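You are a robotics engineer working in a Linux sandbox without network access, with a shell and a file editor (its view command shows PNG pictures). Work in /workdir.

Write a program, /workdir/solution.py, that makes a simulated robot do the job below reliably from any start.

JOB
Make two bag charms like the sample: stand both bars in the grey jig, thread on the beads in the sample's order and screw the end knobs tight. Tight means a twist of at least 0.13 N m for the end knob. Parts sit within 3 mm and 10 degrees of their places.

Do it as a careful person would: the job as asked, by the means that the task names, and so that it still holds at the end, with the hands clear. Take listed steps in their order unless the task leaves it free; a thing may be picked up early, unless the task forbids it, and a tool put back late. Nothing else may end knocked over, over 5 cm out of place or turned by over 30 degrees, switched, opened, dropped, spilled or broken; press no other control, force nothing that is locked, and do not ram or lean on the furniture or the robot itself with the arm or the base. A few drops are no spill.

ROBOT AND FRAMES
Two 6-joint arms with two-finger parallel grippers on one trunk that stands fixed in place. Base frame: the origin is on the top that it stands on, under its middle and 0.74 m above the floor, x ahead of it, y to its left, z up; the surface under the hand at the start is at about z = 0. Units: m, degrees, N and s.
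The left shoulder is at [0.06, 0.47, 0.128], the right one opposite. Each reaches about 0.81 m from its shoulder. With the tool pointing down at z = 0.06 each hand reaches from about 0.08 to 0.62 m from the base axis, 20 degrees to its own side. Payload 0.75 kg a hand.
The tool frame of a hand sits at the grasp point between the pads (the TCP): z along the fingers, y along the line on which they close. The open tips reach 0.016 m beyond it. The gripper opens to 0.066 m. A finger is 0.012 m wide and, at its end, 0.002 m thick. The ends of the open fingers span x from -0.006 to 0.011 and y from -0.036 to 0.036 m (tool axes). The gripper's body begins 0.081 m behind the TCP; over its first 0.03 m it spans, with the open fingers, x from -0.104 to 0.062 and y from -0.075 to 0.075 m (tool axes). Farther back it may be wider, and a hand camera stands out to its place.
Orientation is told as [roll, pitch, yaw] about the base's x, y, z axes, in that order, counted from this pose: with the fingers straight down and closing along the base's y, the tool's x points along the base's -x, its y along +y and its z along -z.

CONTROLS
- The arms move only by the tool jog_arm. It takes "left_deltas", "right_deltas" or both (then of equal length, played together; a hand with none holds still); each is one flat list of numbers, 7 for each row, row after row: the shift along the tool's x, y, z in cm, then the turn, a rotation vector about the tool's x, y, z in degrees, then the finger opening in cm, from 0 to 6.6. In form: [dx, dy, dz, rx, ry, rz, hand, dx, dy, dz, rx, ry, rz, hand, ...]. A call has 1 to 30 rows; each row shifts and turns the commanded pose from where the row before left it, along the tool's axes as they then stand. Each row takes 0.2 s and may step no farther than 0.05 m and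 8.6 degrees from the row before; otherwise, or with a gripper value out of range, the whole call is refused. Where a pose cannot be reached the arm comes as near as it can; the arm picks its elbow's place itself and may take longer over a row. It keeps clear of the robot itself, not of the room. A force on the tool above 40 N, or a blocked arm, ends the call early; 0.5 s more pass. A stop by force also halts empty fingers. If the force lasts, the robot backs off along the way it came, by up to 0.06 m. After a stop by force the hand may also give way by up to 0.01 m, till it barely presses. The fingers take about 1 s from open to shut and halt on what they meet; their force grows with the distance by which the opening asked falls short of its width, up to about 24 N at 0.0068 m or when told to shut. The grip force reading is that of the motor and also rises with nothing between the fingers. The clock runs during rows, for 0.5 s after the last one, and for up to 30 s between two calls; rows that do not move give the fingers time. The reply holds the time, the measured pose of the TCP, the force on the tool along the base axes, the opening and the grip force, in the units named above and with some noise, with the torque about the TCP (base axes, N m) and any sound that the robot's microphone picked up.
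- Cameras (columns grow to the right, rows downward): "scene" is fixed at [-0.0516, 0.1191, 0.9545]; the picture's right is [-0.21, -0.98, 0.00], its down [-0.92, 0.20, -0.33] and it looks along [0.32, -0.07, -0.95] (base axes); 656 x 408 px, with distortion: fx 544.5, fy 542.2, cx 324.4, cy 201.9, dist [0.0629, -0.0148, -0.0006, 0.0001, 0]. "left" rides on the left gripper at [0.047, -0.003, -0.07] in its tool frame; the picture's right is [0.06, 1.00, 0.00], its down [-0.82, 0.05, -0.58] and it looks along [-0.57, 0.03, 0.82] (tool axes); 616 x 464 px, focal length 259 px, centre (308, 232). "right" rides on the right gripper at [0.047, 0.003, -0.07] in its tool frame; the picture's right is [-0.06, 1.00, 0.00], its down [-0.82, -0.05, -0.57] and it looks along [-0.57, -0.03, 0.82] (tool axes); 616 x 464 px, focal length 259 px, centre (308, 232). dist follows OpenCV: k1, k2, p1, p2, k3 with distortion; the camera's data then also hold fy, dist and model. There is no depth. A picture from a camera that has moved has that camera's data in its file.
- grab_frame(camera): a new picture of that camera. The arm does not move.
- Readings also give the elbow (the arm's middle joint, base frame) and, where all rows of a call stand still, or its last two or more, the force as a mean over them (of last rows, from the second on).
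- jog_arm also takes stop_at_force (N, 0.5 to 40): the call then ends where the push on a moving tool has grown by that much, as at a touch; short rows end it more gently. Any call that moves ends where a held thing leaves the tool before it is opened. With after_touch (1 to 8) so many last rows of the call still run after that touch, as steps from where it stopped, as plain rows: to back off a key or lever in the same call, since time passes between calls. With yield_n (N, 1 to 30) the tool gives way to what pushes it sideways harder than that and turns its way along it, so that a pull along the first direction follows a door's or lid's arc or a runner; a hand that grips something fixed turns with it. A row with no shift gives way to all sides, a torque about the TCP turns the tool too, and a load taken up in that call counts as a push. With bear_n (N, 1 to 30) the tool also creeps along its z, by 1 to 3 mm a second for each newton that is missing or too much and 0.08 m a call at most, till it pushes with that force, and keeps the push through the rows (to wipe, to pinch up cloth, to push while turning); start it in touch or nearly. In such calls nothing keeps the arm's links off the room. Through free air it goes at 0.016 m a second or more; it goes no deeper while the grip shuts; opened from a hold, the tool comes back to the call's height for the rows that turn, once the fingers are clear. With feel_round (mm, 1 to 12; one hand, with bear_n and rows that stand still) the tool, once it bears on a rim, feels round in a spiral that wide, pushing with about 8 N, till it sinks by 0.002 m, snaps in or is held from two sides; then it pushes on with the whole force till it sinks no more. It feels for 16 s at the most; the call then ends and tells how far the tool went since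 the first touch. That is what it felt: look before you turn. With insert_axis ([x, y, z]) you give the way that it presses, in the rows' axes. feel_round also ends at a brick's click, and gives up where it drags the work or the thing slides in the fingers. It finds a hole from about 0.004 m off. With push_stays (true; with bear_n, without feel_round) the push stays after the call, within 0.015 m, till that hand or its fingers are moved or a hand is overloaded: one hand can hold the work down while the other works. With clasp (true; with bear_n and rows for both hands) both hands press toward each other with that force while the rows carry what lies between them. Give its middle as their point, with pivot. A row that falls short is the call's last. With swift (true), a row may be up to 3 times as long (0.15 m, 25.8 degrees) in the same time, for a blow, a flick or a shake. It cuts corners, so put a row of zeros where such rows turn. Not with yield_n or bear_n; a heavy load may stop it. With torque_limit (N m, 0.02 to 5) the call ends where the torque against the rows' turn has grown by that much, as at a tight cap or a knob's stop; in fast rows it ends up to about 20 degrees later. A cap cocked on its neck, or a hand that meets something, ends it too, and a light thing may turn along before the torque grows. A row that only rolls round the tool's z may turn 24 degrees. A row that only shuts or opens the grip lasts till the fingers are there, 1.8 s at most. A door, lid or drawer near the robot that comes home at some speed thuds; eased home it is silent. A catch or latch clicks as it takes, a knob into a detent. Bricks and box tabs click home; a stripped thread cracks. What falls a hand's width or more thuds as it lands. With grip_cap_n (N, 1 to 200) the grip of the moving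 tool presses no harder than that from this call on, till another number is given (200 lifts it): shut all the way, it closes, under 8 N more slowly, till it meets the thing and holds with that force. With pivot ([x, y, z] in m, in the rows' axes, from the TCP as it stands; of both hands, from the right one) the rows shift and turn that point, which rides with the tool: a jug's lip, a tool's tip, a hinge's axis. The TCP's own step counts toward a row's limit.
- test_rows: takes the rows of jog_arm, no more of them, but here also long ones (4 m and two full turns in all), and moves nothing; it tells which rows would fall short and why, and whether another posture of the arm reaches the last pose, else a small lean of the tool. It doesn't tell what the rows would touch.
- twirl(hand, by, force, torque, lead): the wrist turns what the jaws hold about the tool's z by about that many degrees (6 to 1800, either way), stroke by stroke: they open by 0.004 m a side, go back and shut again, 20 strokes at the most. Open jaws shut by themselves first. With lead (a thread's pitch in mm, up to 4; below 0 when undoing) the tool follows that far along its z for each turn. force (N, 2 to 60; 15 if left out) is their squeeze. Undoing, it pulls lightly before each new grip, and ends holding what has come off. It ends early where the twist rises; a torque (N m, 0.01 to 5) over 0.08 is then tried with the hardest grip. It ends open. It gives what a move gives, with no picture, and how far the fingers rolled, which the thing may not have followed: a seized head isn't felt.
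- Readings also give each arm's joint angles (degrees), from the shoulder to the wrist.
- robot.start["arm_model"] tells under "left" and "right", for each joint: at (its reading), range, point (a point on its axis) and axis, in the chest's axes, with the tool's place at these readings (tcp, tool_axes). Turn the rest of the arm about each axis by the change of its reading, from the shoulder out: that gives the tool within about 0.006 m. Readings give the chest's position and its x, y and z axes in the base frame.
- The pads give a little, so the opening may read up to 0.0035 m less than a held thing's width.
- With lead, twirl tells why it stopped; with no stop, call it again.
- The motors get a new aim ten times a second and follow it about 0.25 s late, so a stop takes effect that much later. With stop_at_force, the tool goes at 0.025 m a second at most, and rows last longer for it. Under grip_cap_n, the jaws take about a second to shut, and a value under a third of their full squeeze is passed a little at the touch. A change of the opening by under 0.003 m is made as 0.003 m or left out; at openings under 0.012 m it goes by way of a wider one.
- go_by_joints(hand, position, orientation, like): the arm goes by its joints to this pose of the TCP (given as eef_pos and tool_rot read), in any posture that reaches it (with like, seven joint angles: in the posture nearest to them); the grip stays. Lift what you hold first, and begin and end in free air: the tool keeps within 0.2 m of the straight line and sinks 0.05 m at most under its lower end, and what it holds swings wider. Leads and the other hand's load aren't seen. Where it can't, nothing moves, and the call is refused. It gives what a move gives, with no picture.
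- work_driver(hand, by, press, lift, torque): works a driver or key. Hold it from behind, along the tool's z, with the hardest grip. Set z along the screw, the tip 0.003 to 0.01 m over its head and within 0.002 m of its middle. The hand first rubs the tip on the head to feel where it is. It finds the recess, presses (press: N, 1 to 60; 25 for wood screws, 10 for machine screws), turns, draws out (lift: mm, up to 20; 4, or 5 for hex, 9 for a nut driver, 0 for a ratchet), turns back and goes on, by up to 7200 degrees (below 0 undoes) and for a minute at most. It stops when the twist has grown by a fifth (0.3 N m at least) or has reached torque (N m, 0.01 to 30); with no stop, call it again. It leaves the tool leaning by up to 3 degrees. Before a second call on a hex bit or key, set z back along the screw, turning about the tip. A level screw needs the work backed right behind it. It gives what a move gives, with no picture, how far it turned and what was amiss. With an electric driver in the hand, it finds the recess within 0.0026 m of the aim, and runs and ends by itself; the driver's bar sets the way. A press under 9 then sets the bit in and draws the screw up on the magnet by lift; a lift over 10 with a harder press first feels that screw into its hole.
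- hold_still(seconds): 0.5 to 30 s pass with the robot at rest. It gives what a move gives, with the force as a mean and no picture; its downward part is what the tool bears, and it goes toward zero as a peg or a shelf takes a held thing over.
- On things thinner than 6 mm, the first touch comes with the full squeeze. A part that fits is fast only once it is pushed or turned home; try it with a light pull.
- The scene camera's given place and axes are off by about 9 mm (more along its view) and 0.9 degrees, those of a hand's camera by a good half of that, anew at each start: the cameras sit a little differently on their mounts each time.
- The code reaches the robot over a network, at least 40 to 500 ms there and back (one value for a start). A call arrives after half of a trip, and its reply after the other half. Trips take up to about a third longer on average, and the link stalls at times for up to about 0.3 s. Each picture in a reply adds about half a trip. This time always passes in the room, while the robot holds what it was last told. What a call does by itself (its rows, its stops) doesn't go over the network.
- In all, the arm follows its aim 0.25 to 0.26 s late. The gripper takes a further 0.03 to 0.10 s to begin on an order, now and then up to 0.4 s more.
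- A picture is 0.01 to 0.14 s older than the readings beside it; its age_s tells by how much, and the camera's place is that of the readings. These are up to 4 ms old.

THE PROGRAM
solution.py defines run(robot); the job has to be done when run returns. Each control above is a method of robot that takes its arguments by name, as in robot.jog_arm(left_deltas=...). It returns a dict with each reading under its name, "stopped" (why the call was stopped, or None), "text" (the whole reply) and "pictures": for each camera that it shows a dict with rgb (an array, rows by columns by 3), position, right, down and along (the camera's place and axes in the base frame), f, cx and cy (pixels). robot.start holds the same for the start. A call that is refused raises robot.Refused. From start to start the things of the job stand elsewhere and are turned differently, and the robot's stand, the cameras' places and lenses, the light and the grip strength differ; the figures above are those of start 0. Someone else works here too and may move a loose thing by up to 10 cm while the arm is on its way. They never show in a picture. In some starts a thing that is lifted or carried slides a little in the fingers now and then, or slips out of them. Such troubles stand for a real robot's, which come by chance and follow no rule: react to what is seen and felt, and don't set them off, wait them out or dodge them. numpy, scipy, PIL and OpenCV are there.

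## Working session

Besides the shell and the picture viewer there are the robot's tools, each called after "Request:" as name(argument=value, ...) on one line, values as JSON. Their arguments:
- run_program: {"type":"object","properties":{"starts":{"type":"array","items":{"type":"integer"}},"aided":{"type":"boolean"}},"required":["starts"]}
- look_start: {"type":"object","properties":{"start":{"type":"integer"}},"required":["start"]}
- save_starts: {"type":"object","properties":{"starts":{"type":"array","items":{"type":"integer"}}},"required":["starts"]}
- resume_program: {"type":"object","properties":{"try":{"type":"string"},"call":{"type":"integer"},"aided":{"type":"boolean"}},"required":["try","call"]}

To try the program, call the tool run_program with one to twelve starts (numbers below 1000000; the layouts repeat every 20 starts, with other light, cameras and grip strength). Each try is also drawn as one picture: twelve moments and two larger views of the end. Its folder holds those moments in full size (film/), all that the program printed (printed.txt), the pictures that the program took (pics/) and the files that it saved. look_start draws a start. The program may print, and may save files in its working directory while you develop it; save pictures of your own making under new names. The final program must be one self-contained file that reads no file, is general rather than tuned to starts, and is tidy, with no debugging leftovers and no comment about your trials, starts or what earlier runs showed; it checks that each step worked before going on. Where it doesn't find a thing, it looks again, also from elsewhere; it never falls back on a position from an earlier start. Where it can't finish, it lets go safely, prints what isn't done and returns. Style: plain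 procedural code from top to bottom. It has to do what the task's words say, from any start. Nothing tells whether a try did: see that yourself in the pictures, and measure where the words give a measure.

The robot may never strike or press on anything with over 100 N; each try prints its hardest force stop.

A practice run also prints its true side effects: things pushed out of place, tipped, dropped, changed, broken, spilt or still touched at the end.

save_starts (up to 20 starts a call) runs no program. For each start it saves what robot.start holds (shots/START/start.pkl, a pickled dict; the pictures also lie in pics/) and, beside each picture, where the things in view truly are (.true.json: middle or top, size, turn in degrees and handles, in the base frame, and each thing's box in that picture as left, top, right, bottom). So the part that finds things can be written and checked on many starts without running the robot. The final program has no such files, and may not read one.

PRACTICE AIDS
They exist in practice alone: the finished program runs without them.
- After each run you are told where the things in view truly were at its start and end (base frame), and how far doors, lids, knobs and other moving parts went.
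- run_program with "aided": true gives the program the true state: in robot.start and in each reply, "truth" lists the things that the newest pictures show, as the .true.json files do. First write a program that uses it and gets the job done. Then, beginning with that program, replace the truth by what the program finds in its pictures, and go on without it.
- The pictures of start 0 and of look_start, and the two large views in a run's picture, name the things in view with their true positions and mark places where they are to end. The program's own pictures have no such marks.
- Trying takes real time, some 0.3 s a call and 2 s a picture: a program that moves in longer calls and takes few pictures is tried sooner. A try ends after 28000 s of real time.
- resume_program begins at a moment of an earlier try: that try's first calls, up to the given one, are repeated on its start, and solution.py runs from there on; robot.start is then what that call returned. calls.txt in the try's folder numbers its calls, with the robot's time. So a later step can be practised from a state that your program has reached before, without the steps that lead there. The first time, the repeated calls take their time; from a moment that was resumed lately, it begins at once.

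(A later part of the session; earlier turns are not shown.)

```bash
cd /workdir && cat build.sh && wc -l src/*.py dev/*.py && cat src/a_base.py src/b_motion.py src/b_motion2.py
```

```text
#!/bin/bash
# build.sh final | build.sh [dev files...]
if [ "$1" = final ]; then cat src/[a-y]_*.py | grep -v '# dev$' > solution.py
else cat src/[a-y]_*.py dev/hooks.py "$@" > solution.py; fi
python -c "import ast;ast.parse(open('solution.py').read())"
  219 src/a_base.py
   79 src/b_motion.py
  111 src/b_motion2.py
  220 src/c_vision.py
  149 src/d_things.py
  115 src/e_calib.py
  340 src/g_job.py
   12 dev/e1.py
   47 dev/e2.py
   41 dev/hooks.py
 1333 total
"""Make two bag charms like the sample.

The right hand stands the bars in the jig and screws on the knobs; the left hand threads the beads.
Both arms are first calibrated by looking at the jig, and every thing is measured with the hand's
own camera just before it is taken or put in place. Poses are 4 x 4 matrices, in metres and radians.
"""
from types import SimpleNamespace

import cv2
import numpy as np
from scipy.optimize import least_squares
from scipy.spatial.transform import Rotation

MM = 0.001
DEG = np.pi / 180
UP = np.array([0.0, 0.0, 1.0])
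TOOL_DOWN = np.diag([-1.0, 1.0, -1.0])
JOINTS = [0, 1, 3, 4, 5, 6]
OPEN = 66 * MM
FINGERTIP = 16 * MM
WRIST = 200 * MM
FRICTION_BAND = np.radians([0.15, 0.75, 0.35, 0.15, 0.25, 0.2])

BEADS_ON_A_BAR = 5
SKY = 0.185
WORK_MIDDLE = np.array([0.25, -0.04, 0.0])

JIG_SIZE = np.array([140, 60, 24]) * MM
SLOT_SIZE = np.array([14.9, 4.8]) * MM
SLOT_PLACES = (-35 * MM, 35 * MM)
HOLDER_SIZE = np.array([100, 45, 22]) * MM
HOLDER_PLACES = (-25 * MM, 25 * MM)
SAMPLE_SIZE = np.array([60, 90, 26]) * MM
PLATE_SIZE = np.array([6, 70, 150]) * MM
PLATE_PLACE = 24 * MM
SAMPLE_STACK = np.array([-5, 0, 19]) * MM
TRAY_SIZE = np.array([200, 160, 12]) * MM
TRAY_FLOOR = 4 * MM

# A bar's frame lies in the middle of its collar's underside, with x along the tab's width.
TAB_SIZE = np.array([14, 4, 16]) * MM
COLLAR_RADIUS, COLLAR_HEIGHT = 7 * MM, 8 * MM
SHAFT_RADIUS, BAR_HEIGHT = 2 * MM, 82 * MM
KNOB_RADIUS, KNOB_HEIGHT = 7.5 * MM, 16 * MM

# Each kind of bead: its radius, its height, the radius of its flat ends and its hue.
BEADS = {
    "teal": (7.5 * MM, 14 * MM, 4.8 * MM, 175),
    "white": (8.5 * MM, 10 * MM, 7.3 * MM, None),
    "pink": (10 * MM, 16 * MM, 6 * MM, 338),
    "yellow": (8.5 * MM, 10 * MM, 7.3 * MM, 48),
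    "blue": (8.5 * MM, 13 * MM, 5.5 * MM, 228),
    "red": (10 * MM, 16 * MM, 6 * MM, 1),
    "purple": (7.5 * MM, 14 * MM, 4.8 * MM, 272),
}


class Unfinished(Exception):
    """A step that cannot be done."""


# ---------------------------------------------------------------- geometry

def pose(position=(0, 0, 0), axes=None):
    result = np.eye(4)
    result[:3, 3] = position
    if axes is not None:
        result[:3, :3] = axes
    return result


def rotation(vector):
    return cv2.Rodrigues(np.asarray(vector, float))[0]


def rotation_vector(axes):
    return Rotation.from_matrix(axes).as_rotvec()


def nudge(six):
    """The pose of a small shift (first three numbers) and turn (last three)."""
    return pose(six[:3], rotation(six[3:]))


def difference(start, end):
    """The shift and turn that lead from one pose to another, in the axes of the first."""
    step = inverse(start) @ end
    return np.r_[step[:3, 3], rotation_vector(step[:3, :3])]


def inverse(frame):
    return pose(-frame[:3, :3].T @ frame[:3, 3], frame[:3, :3].T)


def apply(frame, points):
    return np.asarray(points) @ frame[:3, :3].T + frame[:3, 3]


def shifted(frame, shift):
    return pose(frame[:3, 3] + shift, frame[:3, :3])


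def unit(vectors):
    return vectors / np.maximum(np.linalg.norm(vectors, axis=-1, keepdims=True), 1e-12)


def flat_pose(x, y, yaw, z=0.0):
    return pose([x, y, z], rotation(UP * yaw))


def level(frame, height):
    return flat_pose(frame[0, 3], frame[1, 3], heading(frame[:3, 0]), height)


def heading(vector):
    return np.arctan2(vector[1], vector[0])


def wrap(angle):
    return (angle + np.pi) % (2 * np.pi) - np.pi


def tool_axes(yaw, lean=0.0):
    """Tool axes with the camera looking towards yaw and the fingers leaning that way by lean."""
    return rotation(UP * yaw) @ rotation([0, -lean, 0]) @ TOOL_DOWN


def true_axes(columns):
    u, _, v = np.linalg.svd(np.array(columns, float).T)
    return u @ v


# ---------------------------------------------------------------- arm model

def read_pose(reply, name):
    turn = Rotation.from_euler("xyz", reply[name + "_tool_rot"], degrees=True)
    return pose(reply[name + "_eef_pos"], turn.as_matrix() @ TOOL_DOWN)


def told_camera(picture):
    return pose(picture["position"], true_axes([picture[key] for key in ("right", "down", "along")]))


def make_arm(robot, name, room):
    start = robot.start
    model = start["arm_model"][name]
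    chest = np.array(start["chest position"])
    arm = SimpleNamespace(robot=robot, name=name, side=1 if name == "left" else -1, whites=[])
    arm.room, arm.room_floor = room, SKY - 0.02
    arm.zero = np.radians(model["at"])[JOINTS]
    arm.limits = np.radians(model["range"])[JOINTS]
    arm.points = np.array(model["point"])[JOINTS] + chest
    arm.axes = unit(np.array(model["axis"])[JOINTS])
    arm.home = pose(model["tcp"] + chest, true_axes(model["tool_axes"]))
    arm.told_mount = inverse(read_pose(start, name)) @ told_camera(start["pictures"][name])
    arm.mount = arm.told_mount
    arm.offsets = np.zeros(6)
    arm.base = np.eye(4)
    arm.lead = np.zeros(6)
    arm.grip = OPEN
    take_readings(arm, start)
    return arm


def forward(arm, joints):
    """The tool's pose and its Jacobian at these joint angles, by the robot's own model."""
    frame = np.eye(4)
    axes, points = [], []
    for axis, point, angle in zip(arm.axes, arm.points, joints - arm.zero):
        axes.append(frame[:3, :3] @ axis)
        points.append(apply(frame, point))
        turn = rotation(axis * angle)
        frame = frame @ pose(point - turn @ point, turn)
    tool = frame @ arm.home
    return tool, np.vstack([np.cross(axes, tool[:3, 3] - np.array(points)).T, np.transpose(axes)])


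def solve_joints(arm, goal, joints):
    """Joint angles near the given ones at which the robot's own model reaches the goal, or None."""
    for _ in range(30):
        tool, jacobian = forward(arm, joints)
        miss = np.r_[goal[:3, 3] - tool[:3, 3], rotation_vector(goal[:3, :3] @ tool[:3, :3].T)]
        if np.abs(miss).max() < 1e-5:
            return joints
        step = np.linalg.solve(jacobian.T @ jacobian + 1e-6 * np.eye(6), jacobian.T @ miss)
        joints = joints + step * min(1.0, 0.4 / np.abs(step).max())
    return None


def take_readings(arm, reply):
    coarse = np.radians(reply[arm.name + "_joint angles"])[JOINTS]
    fine = solve_joints(arm, read_pose(reply, arm.name), coarse)
    arm.joints = coarse if fine is None else fine
    arm.width = reply[arm.name + "_grip_width"]
    arm.force = np.array(reply.get(arm.name + "_mean force", reply[arm.name + "_force"]))


def tool_pose(arm, joints=None):
    """Where the tool truly is, by the calibration."""
    return arm.base @ forward(arm, (arm.joints if joints is None else joints) + arm.offsets)[0]


def solve_true(arm, goal, joints):
    found = solve_joints(arm, inverse(arm.base) @ goal, joints + arm.offsets)
    return None if found is None else found - arm.offsets


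def joints_for(arm, goal):
    """The joint readings at which the tool truly has this pose, or None if it is out of easy reach."""
    wrist = apply(inverse(arm.base) @ goal, [0, 0, -WRIST]) - arm.points[1]
    if not 0.14 < np.linalg.norm(wrist) < 0.598:
        return None
    roll = arm.side * wrap(heading(goal[:3, 1]) - np.pi / 2 - heading(wrist))
    joints = solve_true(arm, goal, np.array([-arm.side * heading(wrist), 15 * DEG, 80 * DEG, 0, 75 * DEG, roll]))
    if joints is None:
        return None
    joints[5] = wrap(joints[5])
    inside = np.all(joints > arm.limits[:, 0] + 4 * DEG) and np.all(joints < arm.limits[:, 1] - 4 * DEG)
    return joints if inside and joints[4] > 15 * DEG and abs(joints[3]) < 75 * DEG else None


# ---------------------------------------------------------------- moving

def control(arm, name, **arguments):
    reply = getattr(arm.robot, name)(**arguments)
    take_readings(arm, reply)
    return reply


def send_rows(arm, steps, **options):
    rows = [np.r_[step[:3] * 100, step[3:] / DEG, arm.grip * 100] for step in steps]
    return control(arm, "jog_arm", **{arm.name + "_deltas": np.ravel(rows).tolist()}, **options)


def send_aims(arm, aims, last_lead, **options):
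    """Take the commanded pose through these joint angles, and keep track of how far it leads the arm."""
    before = arm.joints
    frames = [forward(arm, aim)[0] for aim in [arm.joints + arm.lead] + aims]
    steps = [difference(*pair) for pair in zip(frames, frames[1:])]
    for first in range(0, len(steps), 30):
        if send_rows(arm, steps[first:first + 30], **options)["stopped"]:
            arm.lead = np.zeros(6)
            return False
    dragged = (arm.joints - before) * np.sign(last_lead) > 0.3 * DEG
    left_over = np.clip(aims[-1] - arm.joints, -1.2 * FRICTION_BAND, 1.2 * FRICTION_BAND)
    arm.lead = np.where(dragged & (np.abs(last_lead) > 0.9 * FRICTION_BAND), last_lead, left_over)
    return True


def line_path(arm, start, goal, step):
    """Joint angles that carry the tool along a straight line, while it turns as the joints allow."""
    ends = [tool_pose(arm, start), tool_pose(arm, goal)]
    turning = [tool_pose(arm, start + (goal - start) * share) for share in np.linspace(0, 1, 5)]
    turn = max(np.linalg.norm(difference(*pair)[3:]) for pair in zip(turning, turning[1:])) * 4
    count = int(1.3 * max(np.linalg.norm(ends[1][:3, 3] - ends[0][:3, 3]) / step, turn / (7 * DEG))) + 1
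    path = []
    for share in np.arange(1, count + 1) / count:
        share -= 0.3 * np.sin(2 * np.pi * share) / (2 * np.pi)
        joints = start + (goal - start) * share
        frame = pose(ends[0][:3, 3] * (1 - share) + ends[1][:3, 3] * share, tool_pose(arm, joints)[:3, :3])
        straight = solve_true(arm, frame, joints)
        path.append(joints if straight is None else straight)
    return path


def move(arm, *goals, step=42 * MM, **options):
    """Move the tool through these poses. The command leads each joint by its friction band."""
    joints, lead, aims = arm.joints, arm.lead, []
    for goal in goals:
        target = joints_for(arm, goal)
        if target is None:
            raise Unfinished(f"the {arm.name} hand cannot reach {np.round(goal[:3, 3], 3)}")
        for point in line_path(arm, joints, target, step):
            change = point - joints
            lead = lead + (np.sign(change) * FRICTION_BAND - lead) * np.minimum(np.abs(change) / (0.1 * DEG), 1)
            joints = point
            aims.append(joints + lead)
    return send_aims(arm, aims, lead, **options)


def miss_of(arm, goal):
    return tool_pose(arm)[:3, 3] - goal[:3, 3]


def settle(arm, goal, tolerance, tries=4):
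    for _ in range(tries):
        if np.linalg.norm(miss_of(arm, goal)) < tolerance or not move(arm, goal):
            break


def relax(arm):
    """Take the strain off the joints, so that the arm does not creep."""
    send_aims(arm, [arm.joints], np.zeros(6))


def set_grip(arm, opening, **options):
    arm.grip = opening
    return send_rows(arm, [np.zeros(6)], **options)


# ---------------------------------------------------------------- keeping clear

def hand_boxes(opening, overhang=0.0):
    """Boxes in the tool's frame that hold the fingers, a thing that juts out of them, the body and the camera."""
    depths = np.array([0, 10, 22, 36, 52, 72, 97]) * MM
    boxes = []
    for near, far in zip(depths, depths[1:]):
        side = min(opening / 2 + 2 * MM + 0.48 * far, 75 * MM)
        boxes.append([[-6 * MM - 0.38 * far, -side, FINGERTIP - far], [9 * MM + 0.15 * far, side, FINGERTIP - near]])
    boxes.append([[-8 * MM, -8 * MM, 0], [8 * MM, 8 * MM, FINGERTIP + overhang]])
    boxes.append([[-0.104, -0.075, -0.2], [0.062, 0.075, -0.081]])
    boxes.append([[0.045, -0.023, -0.09], [0.066, 0.023, -0.058]])
    boxes.append([[0.03, -0.023, -0.102], [0.078, 0.023, -0.07]])
    return np.array(boxes)


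def lowest_point(frame, boxes):
    return frame[2, 3] + np.minimum(boxes[:, 0] * frame[2, :3], boxes[:, 1] * frame[2, :3]).sum(axis=1).min()


def clearance(frame, boxes, points):
    """How far the hand is from the nearest of these points; below zero, how deep it is in them."""
    near = points[np.linalg.norm(points - frame[:3, 3], axis=1) < 0.22]
    local = apply(inverse(frame), near)[:, None]
    outside = np.maximum(boxes[:, 0] - local, local - boxes[:, 1])
    gaps = np.linalg.norm(np.maximum(outside, 0), axis=2) + np.minimum(outside.max(axis=2), 0)
    return gaps.min(initial=0.1)


def obstacles(room, *left_out):
    return np.vstack([np.zeros((0, 3))] + [points for name, points in room.items() if name not in left_out])


def block_points(frame, size, middle=(0, 0)):
    """Points all over a block that stands on the table."""
    spans = [np.linspace(-side / 2, side / 2, int(side / 0.012) + 2) for side in size]
    points = np.stack(np.meshgrid(*spans), axis=-1).reshape(-1, 3) + [*middle, size[2] / 2 - frame[2, 3]]
    return apply(frame, points)


def post_points(place, radius, top):
    heights = np.arange(top, 0, -0.01)
    ring = radius * np.array([[np.cos(angle), np.sin(angle)] for angle in np.arange(6) * np.pi / 3])
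    return np.array([[*(place[:2] + offset), height] for offset in ring for height in heights])


def raised(arm, frame, height):
    """The pose at this height over the given one, or nearer to the shoulder where that is out of reach."""
    inward = unit((arm.points[1] - frame[:3, 3]) * [1, 1, 0])
    for pull in np.arange(0, 0.2, 0.015):
        higher = shifted(frame, UP * max(height - frame[2, 3], 0) + inward * pull)
        if joints_for(arm, higher) is not None:
            return higher
    return None


def travel(arm, goal, overhang=0.0):
    """Go up, across and down to the goal, as low as the things on the way allow."""
    boxes = hand_boxes(max(arm.grip, arm.width), overhang)
    points = obstacles(arm.room)
    start = tool_pose(arm)
    best = None
    for height in [max(start[2, 3], goal[2, 3]), 0.1, 0.135, 0.17, 0.205, 0.24, 0.28]:
        if height < max(start[2, 3], goal[2, 3]):
            continue
        stops = [raised(arm, start, height), raised(arm, goal, height)]
        if any(stop is None for stop in stops):
            continue
        way = [tool_pose(arm, joints) for joints in line_path(arm, *(joints_for(arm, stop) for stop in stops), 0.02)]
        room = min(min(clearance(frame, boxes, points), lowest_point(frame, boxes) - arm.room_floor) for frame in way)
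        if best is None or room > best[0]:
            best = room, stops
        if room > 15 * MM:
            break
    stops = [] if best is None else [stop for stop, end in zip(best[1], (start, goal))
                                     if np.linalg.norm(stop[:3, 3] - end[:3, 3]) > 5 * MM]
    if not move(arm, *stops, goal):
        raise Unfinished(f"the {arm.name} hand was stopped on its way")


def park(arm):
    travel(arm, pose([0.32, arm.side * 0.4, 0.29], tool_axes(0)))


def choose(arm, options, opening, *left_out):
    """The option whose poses are all in reach and that costs least, counting tight places and a stretched arm."""
    boxes, points = hand_boxes(opening), obstacles(arm.room, *left_out)
    best, least = None, np.inf
    for option in sorted(options, key=lambda option: option.cost):
        if option.cost > least:
            break
        room = min(min(clearance(frame, boxes, points), lowest_point(frame, boxes[-3:]) - 8 * MM)
                   for frame in option.poses)
        cost = option.cost + (max(0.0, 14 * MM - room) / (6 * MM)) ** 2
        if room > 0 and cost < least:
            joints = [joints_for(arm, frame) for frame in option.poses]
            if all(angles is not None for angles in joints):
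                cost += max(0.0, 32 * DEG - min(angles[2] for angles in joints)) / (15 * DEG)
                if cost < least:
                    best, least = option, cost
                    best.room = room  # dev
    if best is not None: say('  chose cost %.2f room %.0f' % (least, best.room / MM), {k: round(v / DEG) for k, v in vars(best).items() if k in ('yaw', 'lean')})  # dev
    return best


def yaws_from(arm, place, step=15 * DEG):
    """All headings for the hand over this place, each with its turn away from straight outward."""
    outward = heading(place - arm.points[1])
    return [(outward + turn, abs(turn)) for turn in np.arange(-165 * DEG, 166 * DEG, step)]
```

```bash
cd /workdir && cat src/c_vision.py src/d_things.py
```

```text
# ---------------------------------------------------------------- measuring in pictures

def look(arm):
    return make_view(arm, arm.robot.grab_frame(camera=arm.name)["pictures"][arm.name])


def table_colour(rgb):
    colours = rgb[::4, ::4].reshape(-1, 3)
    grey = colours.mean(axis=1)
    bright = (grey > np.percentile(grey, 60)) & (colours.max(axis=1) <= max(250, np.percentile(colours, 70)))
    return np.median(colours[bright] / grey[bright, None], axis=0) * np.median(grey[bright])


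def make_view(arm, picture):
    """A picture with its camera. Colours are scaled so that the table is white, with the value 1."""
    view = SimpleNamespace(arm=arm, focal=picture["f"], grip=arm.width)
    view.centre = np.array([picture["cx"], picture["cy"]]) - 0.5
    rgb = np.asarray(picture["rgb"], np.float32)
    if len(arm.whites) < 12:
        arm.whites.append(table_colour(rgb))
    view.rgb = cv2.GaussianBlur(rgb / np.median(arm.whites, axis=0), (0, 0), 0.7)
    view.grey = view.rgb.mean(axis=2)
    view.warmth = view.rgb[..., 0] - view.rgb[..., 2]
    joints = solve_joints(arm, told_camera(picture) @ inverse(arm.told_mount), arm.joints)
    view.joints = arm.joints if joints is None else joints
    place_view(view)
    view.free = beside_fingers(view)
    return view


def beside_fingers(view):
    """A mask of the pixels that the fingers do not hide."""
    corners = np.array([[7.5, 0, 16], [7.5, 3, 16], [-6, 0, 16], [-6, 3, 16], [13, 3, -34], [15, 50, -34],
                        [-30, 5, -52], [0, 8, -75], [20, 60, -70]]) * MM + [0, view.grip / 2, 0]
    mask = np.ones(view.grey.shape, np.float32)
    for side in (-1, 1):
        pixels = project(view, apply(view.tool, corners * [1, side, 1]))
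        cv2.fillConvexPoly(mask, cv2.convexHull(np.round(pixels).astype(np.int32)), 0)
    return cv2.erode(mask, np.ones((7, 7), np.uint8))


def place_view(view):
    view.tool = tool_pose(view.arm, view.joints)
    view.camera = view.tool @ view.arm.mount


def project(view, points):
    seen = apply(inverse(view.camera), points)
    return seen[..., :2] / np.maximum(seen[..., 2:], 1e-3) * view.focal + view.centre


def sight_lines(view, pixels):
    flat = (np.asarray(pixels, float) - view.centre) / view.focal
    return unit(np.concatenate([flat, np.ones(flat.shape[:-1] + (1,))], -1)) @ view.camera[:3, :3].T


def on_level(view, pixels, height):
    """The points at this height that the pixels show."""
    lines = sight_lines(view, pixels)
    return view.camera[:3, 3] + lines * (height - view.camera[2, 3]) / np.minimum(lines[..., 2:], -1e-3)


def sample(image, pixels):
    pixels = np.asarray(pixels, np.float32)
    rows = pixels.reshape(-1, pixels.shape[-2], 2)
    values = cv2.remap(image, rows, None, cv2.INTER_LINEAR, borderMode=cv2.BORDER_REPLICATE)
    return values.reshape(pixels.shape[:-1] + image.shape[2:])


def in_picture(view, pixels, margin=0):
    size = np.array(view.rgb.shape[1::-1]) - 1
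    return np.all((pixels >= margin) & (pixels <= size - margin), axis=-1)


def find_edges(image, pixels, normals, reach, least, share):
    """Going along each normal, the offset of the first edge with at least this share of the strongest."""
    steps = np.arange(-reach - 1, reach + 1.1, 0.5)
    lines = pixels[:, None] + normals[:, None] * steps[:, None]
    along = normals[:, None, ::-1] * [-1, 1]
    profile = np.mean([sample(image, lines + along * k) for k in (-1, 0, 1)], axis=0)
    change = profile[:, 2:] - profile[:, :-2]
    slope = np.linalg.norm(change, axis=2) if image.ndim == 3 else -change
    inner = slope[:, 1:-1]
    peak = (inner >= slope[:, :-2]) & (inner > slope[:, 2:])
    peak &= inner > np.maximum(share * inner.max(axis=1, keepdims=True), least)
    rows, at = np.arange(len(pixels)), peak.argmax(axis=1) + 1
    before, top, after = slope[rows, at - 1], slope[rows, at], slope[rows, at + 1]
    fraction = (before - after) / np.minimum(before - 2 * top + after, -1e-6)
    return steps[at + 1] + 0.25 * np.clip(fraction, -1, 1), peak.any(axis=1)


def fit_outline(view, image, outline, guess, spread, reaches, least, share, in_hand=False):
    """Move a thing from its guessed pose until its outline lies on the edges in the image.

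    outline(eye) gives points of the outline and directions that lead out of it, both in the thing's
    own frame, for an eye at that place. spread tells how far the guess may be off, along and about
    the thing's own axes.
    """
    frame = guess
    prior = np.diag(1 / np.square(spread))
    for reach in reaches:
        points, outward = outline(apply(inverse(frame), view.camera[:3, 3]))
        pixels = project(view, apply(frame, points))
        normals = edge_normals(view, frame, points, outward)
        shown = in_picture(view, pixels, reach + 2)
        if not in_hand:
            shown &= sample(view.free, pixels) > 0.99
        offsets, found = find_edges(image, pixels, normals, reach, least, share)
        found &= shown
        edges = pixels + normals * offsets[:, None]
        for _ in range(4):
            misses = np.sum((edges - project(view, apply(frame, points))) * normals, axis=1)
            weights = found / (1 + np.square(misses / max(0.4, reach / 5))) ** 2 / max(0.5, reach / 3) ** 2
            slopes = outline_slopes(view, frame, points, normals)
            knowledge = slopes.T @ (slopes * weights[:, None])
            pull = slopes.T @ (weights * misses) + prior @ difference(frame, guess)
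            frame = frame @ nudge(np.linalg.solve(knowledge + prior, pull))
    good = found & (np.abs(misses) < 0.7)
    return SimpleNamespace(pose=frame, knowledge=knowledge, good=good, shown=shown,
                           score=good.sum() / max(shown.sum(), 1), pixels=pixels, edges=edges)


def edge_normals(view, frame, points, outward):
    """The picture's normals to an outline whose outward directions stand square to the sight lines."""
    seen = inverse(view.camera) @ frame
    return unit((outward @ seen[:3, :3].T)[:, :2])


def outline_slopes(view, frame, points, normals):
    """How far each point moves along its normal in the picture when the thing is nudged."""
    seen = inverse(view.camera) @ frame
    at = apply(seen, points)
    gradient = np.c_[normals, -np.sum(normals * at[:, :2], axis=1) / at[:, 2]] * view.focal / at[:, 2:]
    gradient = gradient @ seen[:3, :3]
    return np.c_[gradient, np.cross(points, gradient)]


def straight_edge(eye, start, end, inside, step):
    """Outline points along a straight edge of a face; inside is any point of that face."""
    start, end = np.asarray(start, float), np.asarray(end, float)
    count = max(2, int(np.linalg.norm(end - start) / step))
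    points = start + np.outer((np.arange(count) + 1) / (count + 1), end - start)
    outward = unit(np.cross(end - start, start - eye))
    outward *= np.sign(outward @ (start - inside))
    return points, np.tile(outward, (count, 1))


def rectangle(eye, middle, size, step, hole=False):
    corners = [middle + np.array([x * size[0], y * size[1], 0]) / 2
               for x, y in ((1, 1), (-1, 1), (-1, -1), (1, -1))]
    points, outward = joined(straight_edge(eye, corners[k - 1], corners[k], middle, step) for k in range(4))
    return points, -outward if hole else outward


def round_outline(eye, profile, count=40):
    """The outline of a turned body about the z axis; its profile lists radii and heights."""
    across = unit(np.cross(eye, [0, 1e-3, 1]))
    angles = (np.arange(count) + 0.5) * 2 * np.pi / count
    outward = np.outer(np.cos(angles), across) + np.outer(np.sin(angles), unit(np.cross(eye, across)))
    for _ in range(3):
        sideways = np.linalg.norm(outward[:, :2], axis=1, keepdims=True)
        radius, height = profile[np.argmax(np.c_[sideways, outward[:, 2]] @ profile.T, axis=1)].T
        points = np.c_[unit(outward[:, :2]) * radius[:, None], height]
        lines = unit(points - eye)
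        outward = unit(outward - lines * np.sum(outward * lines, axis=1, keepdims=True))
    return points, outward


def joined(outlines):
    return tuple(np.vstack(part) for part in zip(*outlines))


# ---------------------------------------------------------------- the jig

def jig_outline(eye):
    """The jig's frame lies in the middle of its top, with x along the slots."""
    slots = [rectangle(eye, np.array([x, 0, 0]), SLOT_SIZE, 2.4 * MM, hole=True) for x in SLOT_PLACES]
    return joined([rectangle(eye, np.zeros(3), JIG_SIZE, 3.5 * MM)] + slots)


def fit_jig(view, guess, spread, reaches):
    image = np.dstack([view.warmth, 0.2 * view.grey])
    return fit_outline(view, image, jig_outline, guess, spread, reaches, 0.008, 0.5)


def slot_candidates(view):
    around = cv2.morphologyEx(view.grey, cv2.MORPH_CLOSE, np.ones((19, 19), np.uint8))
    dark = ((view.grey < 0.7 * around) & (around > 0.25)).astype(np.uint8)
    count, labels, stats, middles = cv2.connectedComponentsWithStats(dark)
    found = []
    for k in range(1, count):
        if 12 < stats[k, cv2.CC_STAT_AREA] < 900:
            points = on_level(view, np.argwhere(labels == k)[:, ::-1], JIG_SIZE[2])[:, :2]
            variances, axes = np.linalg.eigh(np.cov(points.T))
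            across, along = np.sqrt(12 * np.maximum(variances, 0))
            if 2.5 * MM < across < 9 * MM and 9 * MM < along < 22 * MM and along > 1.7 * across:
                found.append((middles[k], axes[:, 1]))
    return found


def find_jig(view, spread):
    """Find the jig anywhere in the picture by its two slots."""
    slots = slot_candidates(view)
    best = None
    for k, (first, first_axis) in enumerate(slots):
        for second, second_axis in slots[:k]:
            ends = on_level(view, [first, second], JIG_SIZE[2])
            along = unit(ends[1] - ends[0])
            scale = 2 * SLOT_PLACES[1] / np.linalg.norm(ends[1] - ends[0])
            if not 0.8 < scale < 1.25 or min(abs(along[:2] @ first_axis), abs(along[:2] @ second_axis)) < 0.94:
                continue
            eye = view.camera[:3, 3]
            guess = pose(eye + (ends.mean(axis=0) - eye) * scale, rotation(UP * heading(along)))
            for roll in (0, -1.5 * spread[3], 1.5 * spread[3]):
                fit = fit_jig(view, guess @ nudge([0, 0, 0, roll, 0, 0]), spread, (8, 5, 3, 2, 2))
                if best is None or fit.good.sum() > best.good.sum():
                    best = fit
    return best if best is not None and best.score > 0.7 and best.good.sum() > 80 else None


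# ---------------------------------------------------------------- the holder and the sample

def warm_mask(view):
    return view.warmth > 0.2 * (view.rgb[..., 0] + view.rgb[..., 2]) + 0.03


def fit_block(view, size, guess, spread, reaches):
    def outline(eye):
        return rectangle(eye, np.zeros(3), size, 3 * MM)
    return fit_outline(view, view.warmth, outline, guess, spread, reaches, 0.02, 0.5)


def wooden_blocks(view, size):
    """Fits of a block of this size to each patch of wood in the picture, the best first."""
    mask = cv2.morphologyEx(warm_mask(view).astype(np.uint8), cv2.MORPH_OPEN, np.ones((5, 5), np.uint8))
    spread = np.array([10 * MM, 10 * MM, 1.5 * MM, 0.5 * DEG, 0.5 * DEG, 20 * DEG])
    fits = []
    for contour in cv2.findContours(mask, cv2.RETR_EXTERNAL, cv2.CHAIN_APPROX_NONE)[0]:
        points = on_level(view, contour[:, 0], 0.7 * size[2])[:, :2]
        middle, sides, angle = cv2.minAreaRect((points / MM).astype(np.float32))
        if 30 < min(sides) < 100 and 70 < max(sides) < 150:
            for yaw in np.radians([angle, angle + 90]):
                fit = fit_block(view, size, flat_pose(*np.array(middle) * MM, yaw, size[2]), spread, (12, 8, 5, 3, 2))
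                if fit.shown.mean() > 0.85:
                    fits.append(fit)
    return sorted(fits, key=lambda fit: -fit.score)


def find_holder(view):
    fits = wooden_blocks(view, HOLDER_SIZE)
    return level(fits[0].pose, HOLDER_SIZE[2]) if fits and fits[0].score > 0.72 else None


def find_sample(view):
    """The frame of the sample's foot, with x towards its dark back plate."""
    for fit in wooden_blocks(view, SAMPLE_SIZE):
        for turn in (0, np.pi):
            frame = level(fit.pose, SAMPLE_SIZE[2]) @ flat_pose(0, 0, turn)
            face = [[PLATE_PLACE, y * MM, z * MM] for y in (-28, -20, 20, 28) for z in range(15, 110, 10)]
            pixels = project(view, apply(frame, face))
            dark = (sample(view.grey, pixels) < 0.55) & (np.abs(sample(view.warmth, pixels)) < 0.08)
            if fit.score > 0.5 and dark.mean() > 0.8:
                return frame
    return None


# ---------------------------------------------------------------- beads and knobs

def hue_of(colours):
    red, green, blue = np.moveaxis(colours, -1, 0)
    return np.degrees(np.arctan2(np.sqrt(3) * (green - blue), 2 * red - green - blue))


def coloured(colours):
    return np.ptp(colours, axis=-1) > 0.25 * colours.max(axis=-1) + 0.04


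def colour_names(colours):
    """For each colour, the kind of bead that it is like, or an empty name."""
    names = [name for name in BEADS if name != "white"]
    misses = np.abs(wrap(np.radians(hue_of(colours)[..., None] - [BEADS[name][3] for name in names])))
    by_hue = np.where(misses.min(axis=-1) < 20 * DEG, np.array(names)[misses.argmin(axis=-1)], "")
    return np.where(coloured(colours), by_hue, np.where(colours.mean(axis=-1) > 0.5, "white", ""))


def read_stack(view, foot, count):
    """The kinds of so many beads that lie on one another from this point up, and how sure the least sure is."""
    found, sure = [], 1.0
    for _ in range(count):
        shares = {}
        for name, (radius, height, _, _) in BEADS.items():
            middle = foot + UP * height / 2
            facing = unit((view.camera[:3, 3] - middle) * [1, 1, 0])
            points = [middle + rotation(UP * turn) @ facing * 0.95 * radius + UP * rise * height
                      for turn in np.radians([-40, -20, 0, 20, 40]) for rise in (-0.15, 0, 0.15)]
            shares[name] = np.mean(colour_names(sample(view.rgb, project(view, points))) == name)
        found.append(max(shares, key=shares.get))
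        sure = min(sure, shares[found[-1]])
        foot = foot + UP * BEADS[found[-1]][1]
    return found, sure


def round_patches(view, mask, height):
    """The roundish patches of a mask that are about as large as a bead or a knob at this height."""
    found = []
    for contour in cv2.findContours(mask.astype(np.uint8), cv2.RETR_EXTERNAL, cv2.CHAIN_APPROX_NONE)[0]:
        hull = cv2.convexHull(contour)
        moments = cv2.moments(hull)
        if moments["m00"] < 25 or cv2.contourArea(contour) < 0.6 * moments["m00"]:
            continue
        pixel = np.array([moments["m10"], moments["m01"]]) / moments["m00"]
        place = on_level(view, pixel, height)
        distance = np.linalg.norm(place - view.camera[:3, 3])
        rim = sight_lines(view, hull[:, 0]) - sight_lines(view, pixel)
        radii = np.linalg.norm(rim, axis=1) * distance
        if distance < 0.5 and 5.5 * MM < radii.max() < 13.5 * MM and radii.min() > 0.45 * radii.max():
            inside = np.argwhere(cv2.fillConvexPoly(np.zeros(mask.shape, np.uint8), hull, 1))
            around = pixel + (hull[:, 0] - pixel) * 1.6
            found.append(SimpleNamespace(pixel=pixel, place=place, radius=radii.mean(),
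                                         colours=view.rgb[inside[:, 0], inside[:, 1]],
                                         around=np.median(sample(view.rgb, around), axis=0),
                                         whole=np.all(in_picture(view, hull[:, 0], 1))
                                         and sample(view.free, hull[:, 0]).min() > 0))
    return found


def beads_in(view):
    """The beads on the tray that the picture shows, each with its kind and its middle."""
    colourful = coloured(view.rgb)
    ground = cv2.resize(cv2.medianBlur(np.uint8(np.clip(view.grey[::4, ::4], 0, 1) * 255), 25), view.grey.shape[::-1])
    bright = (view.grey > ground / 255 * 1.6) & (view.grey > 0.45)
    found = []
    for patch in round_patches(view, colourful | bright, TRAY_FLOOR + 7 * MM):
        tinted = patch.colours[coloured(patch.colours)]
        name = str(colour_names(np.median(tinted, axis=0))) if len(tinted) > 0.2 * len(patch.colours) else "white"
        if name and patch.around.mean() < 0.6:
            place = on_level(view, patch.pixel, TRAY_FLOOR + BEADS[name][1] / 2)
            found.append(SimpleNamespace(kind=name, place=place, whole=patch.whole))
    return found


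def knobs_in(view):
    """The middles of the knobs on the table that the picture shows."""
    return [patch.place for patch in round_patches(view, warm_mask(view), KNOB_HEIGHT / 2)
            if patch.whole and 6 * MM < patch.radius < 10.5 * MM and patch.around.mean() > 0.45
            and 28 < hue_of(np.median(patch.colours, axis=0)) < 43.5 and not coloured(patch.around)]


def bead_profile(kind):
    radius, height, end, _ = BEADS[kind]
    if end > 0.8 * radius:
        return np.array([[end, -height / 2], [radius, 1.2 * MM - height / 2],
                         [radius, height / 2 - 1.2 * MM], [end, height / 2]])
    shares = np.linspace(-1, 1, 15)
    return np.c_[np.sqrt(radius ** 2 - (radius ** 2 - end ** 2) * shares ** 2), shares * height / 2]


def knob_profile():
    angles = np.linspace(0, np.pi / 2, 9)
    dome = np.c_[KNOB_RADIUS * np.cos(angles), 2 * MM + 6 * MM * np.sin(angles)]
    return np.vstack([[KNOB_RADIUS, -KNOB_HEIGHT / 2], dome])


def fit_round(view, profile, image, guess, spread, in_hand=False):
    spread = np.r_[spread, [0.01 * DEG] * 3]
    return fit_outline(view, image, lambda eye: round_outline(eye, profile), guess, spread, (6, 4, 2.5, 2),
                       0.02, 0.7, in_hand)
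```

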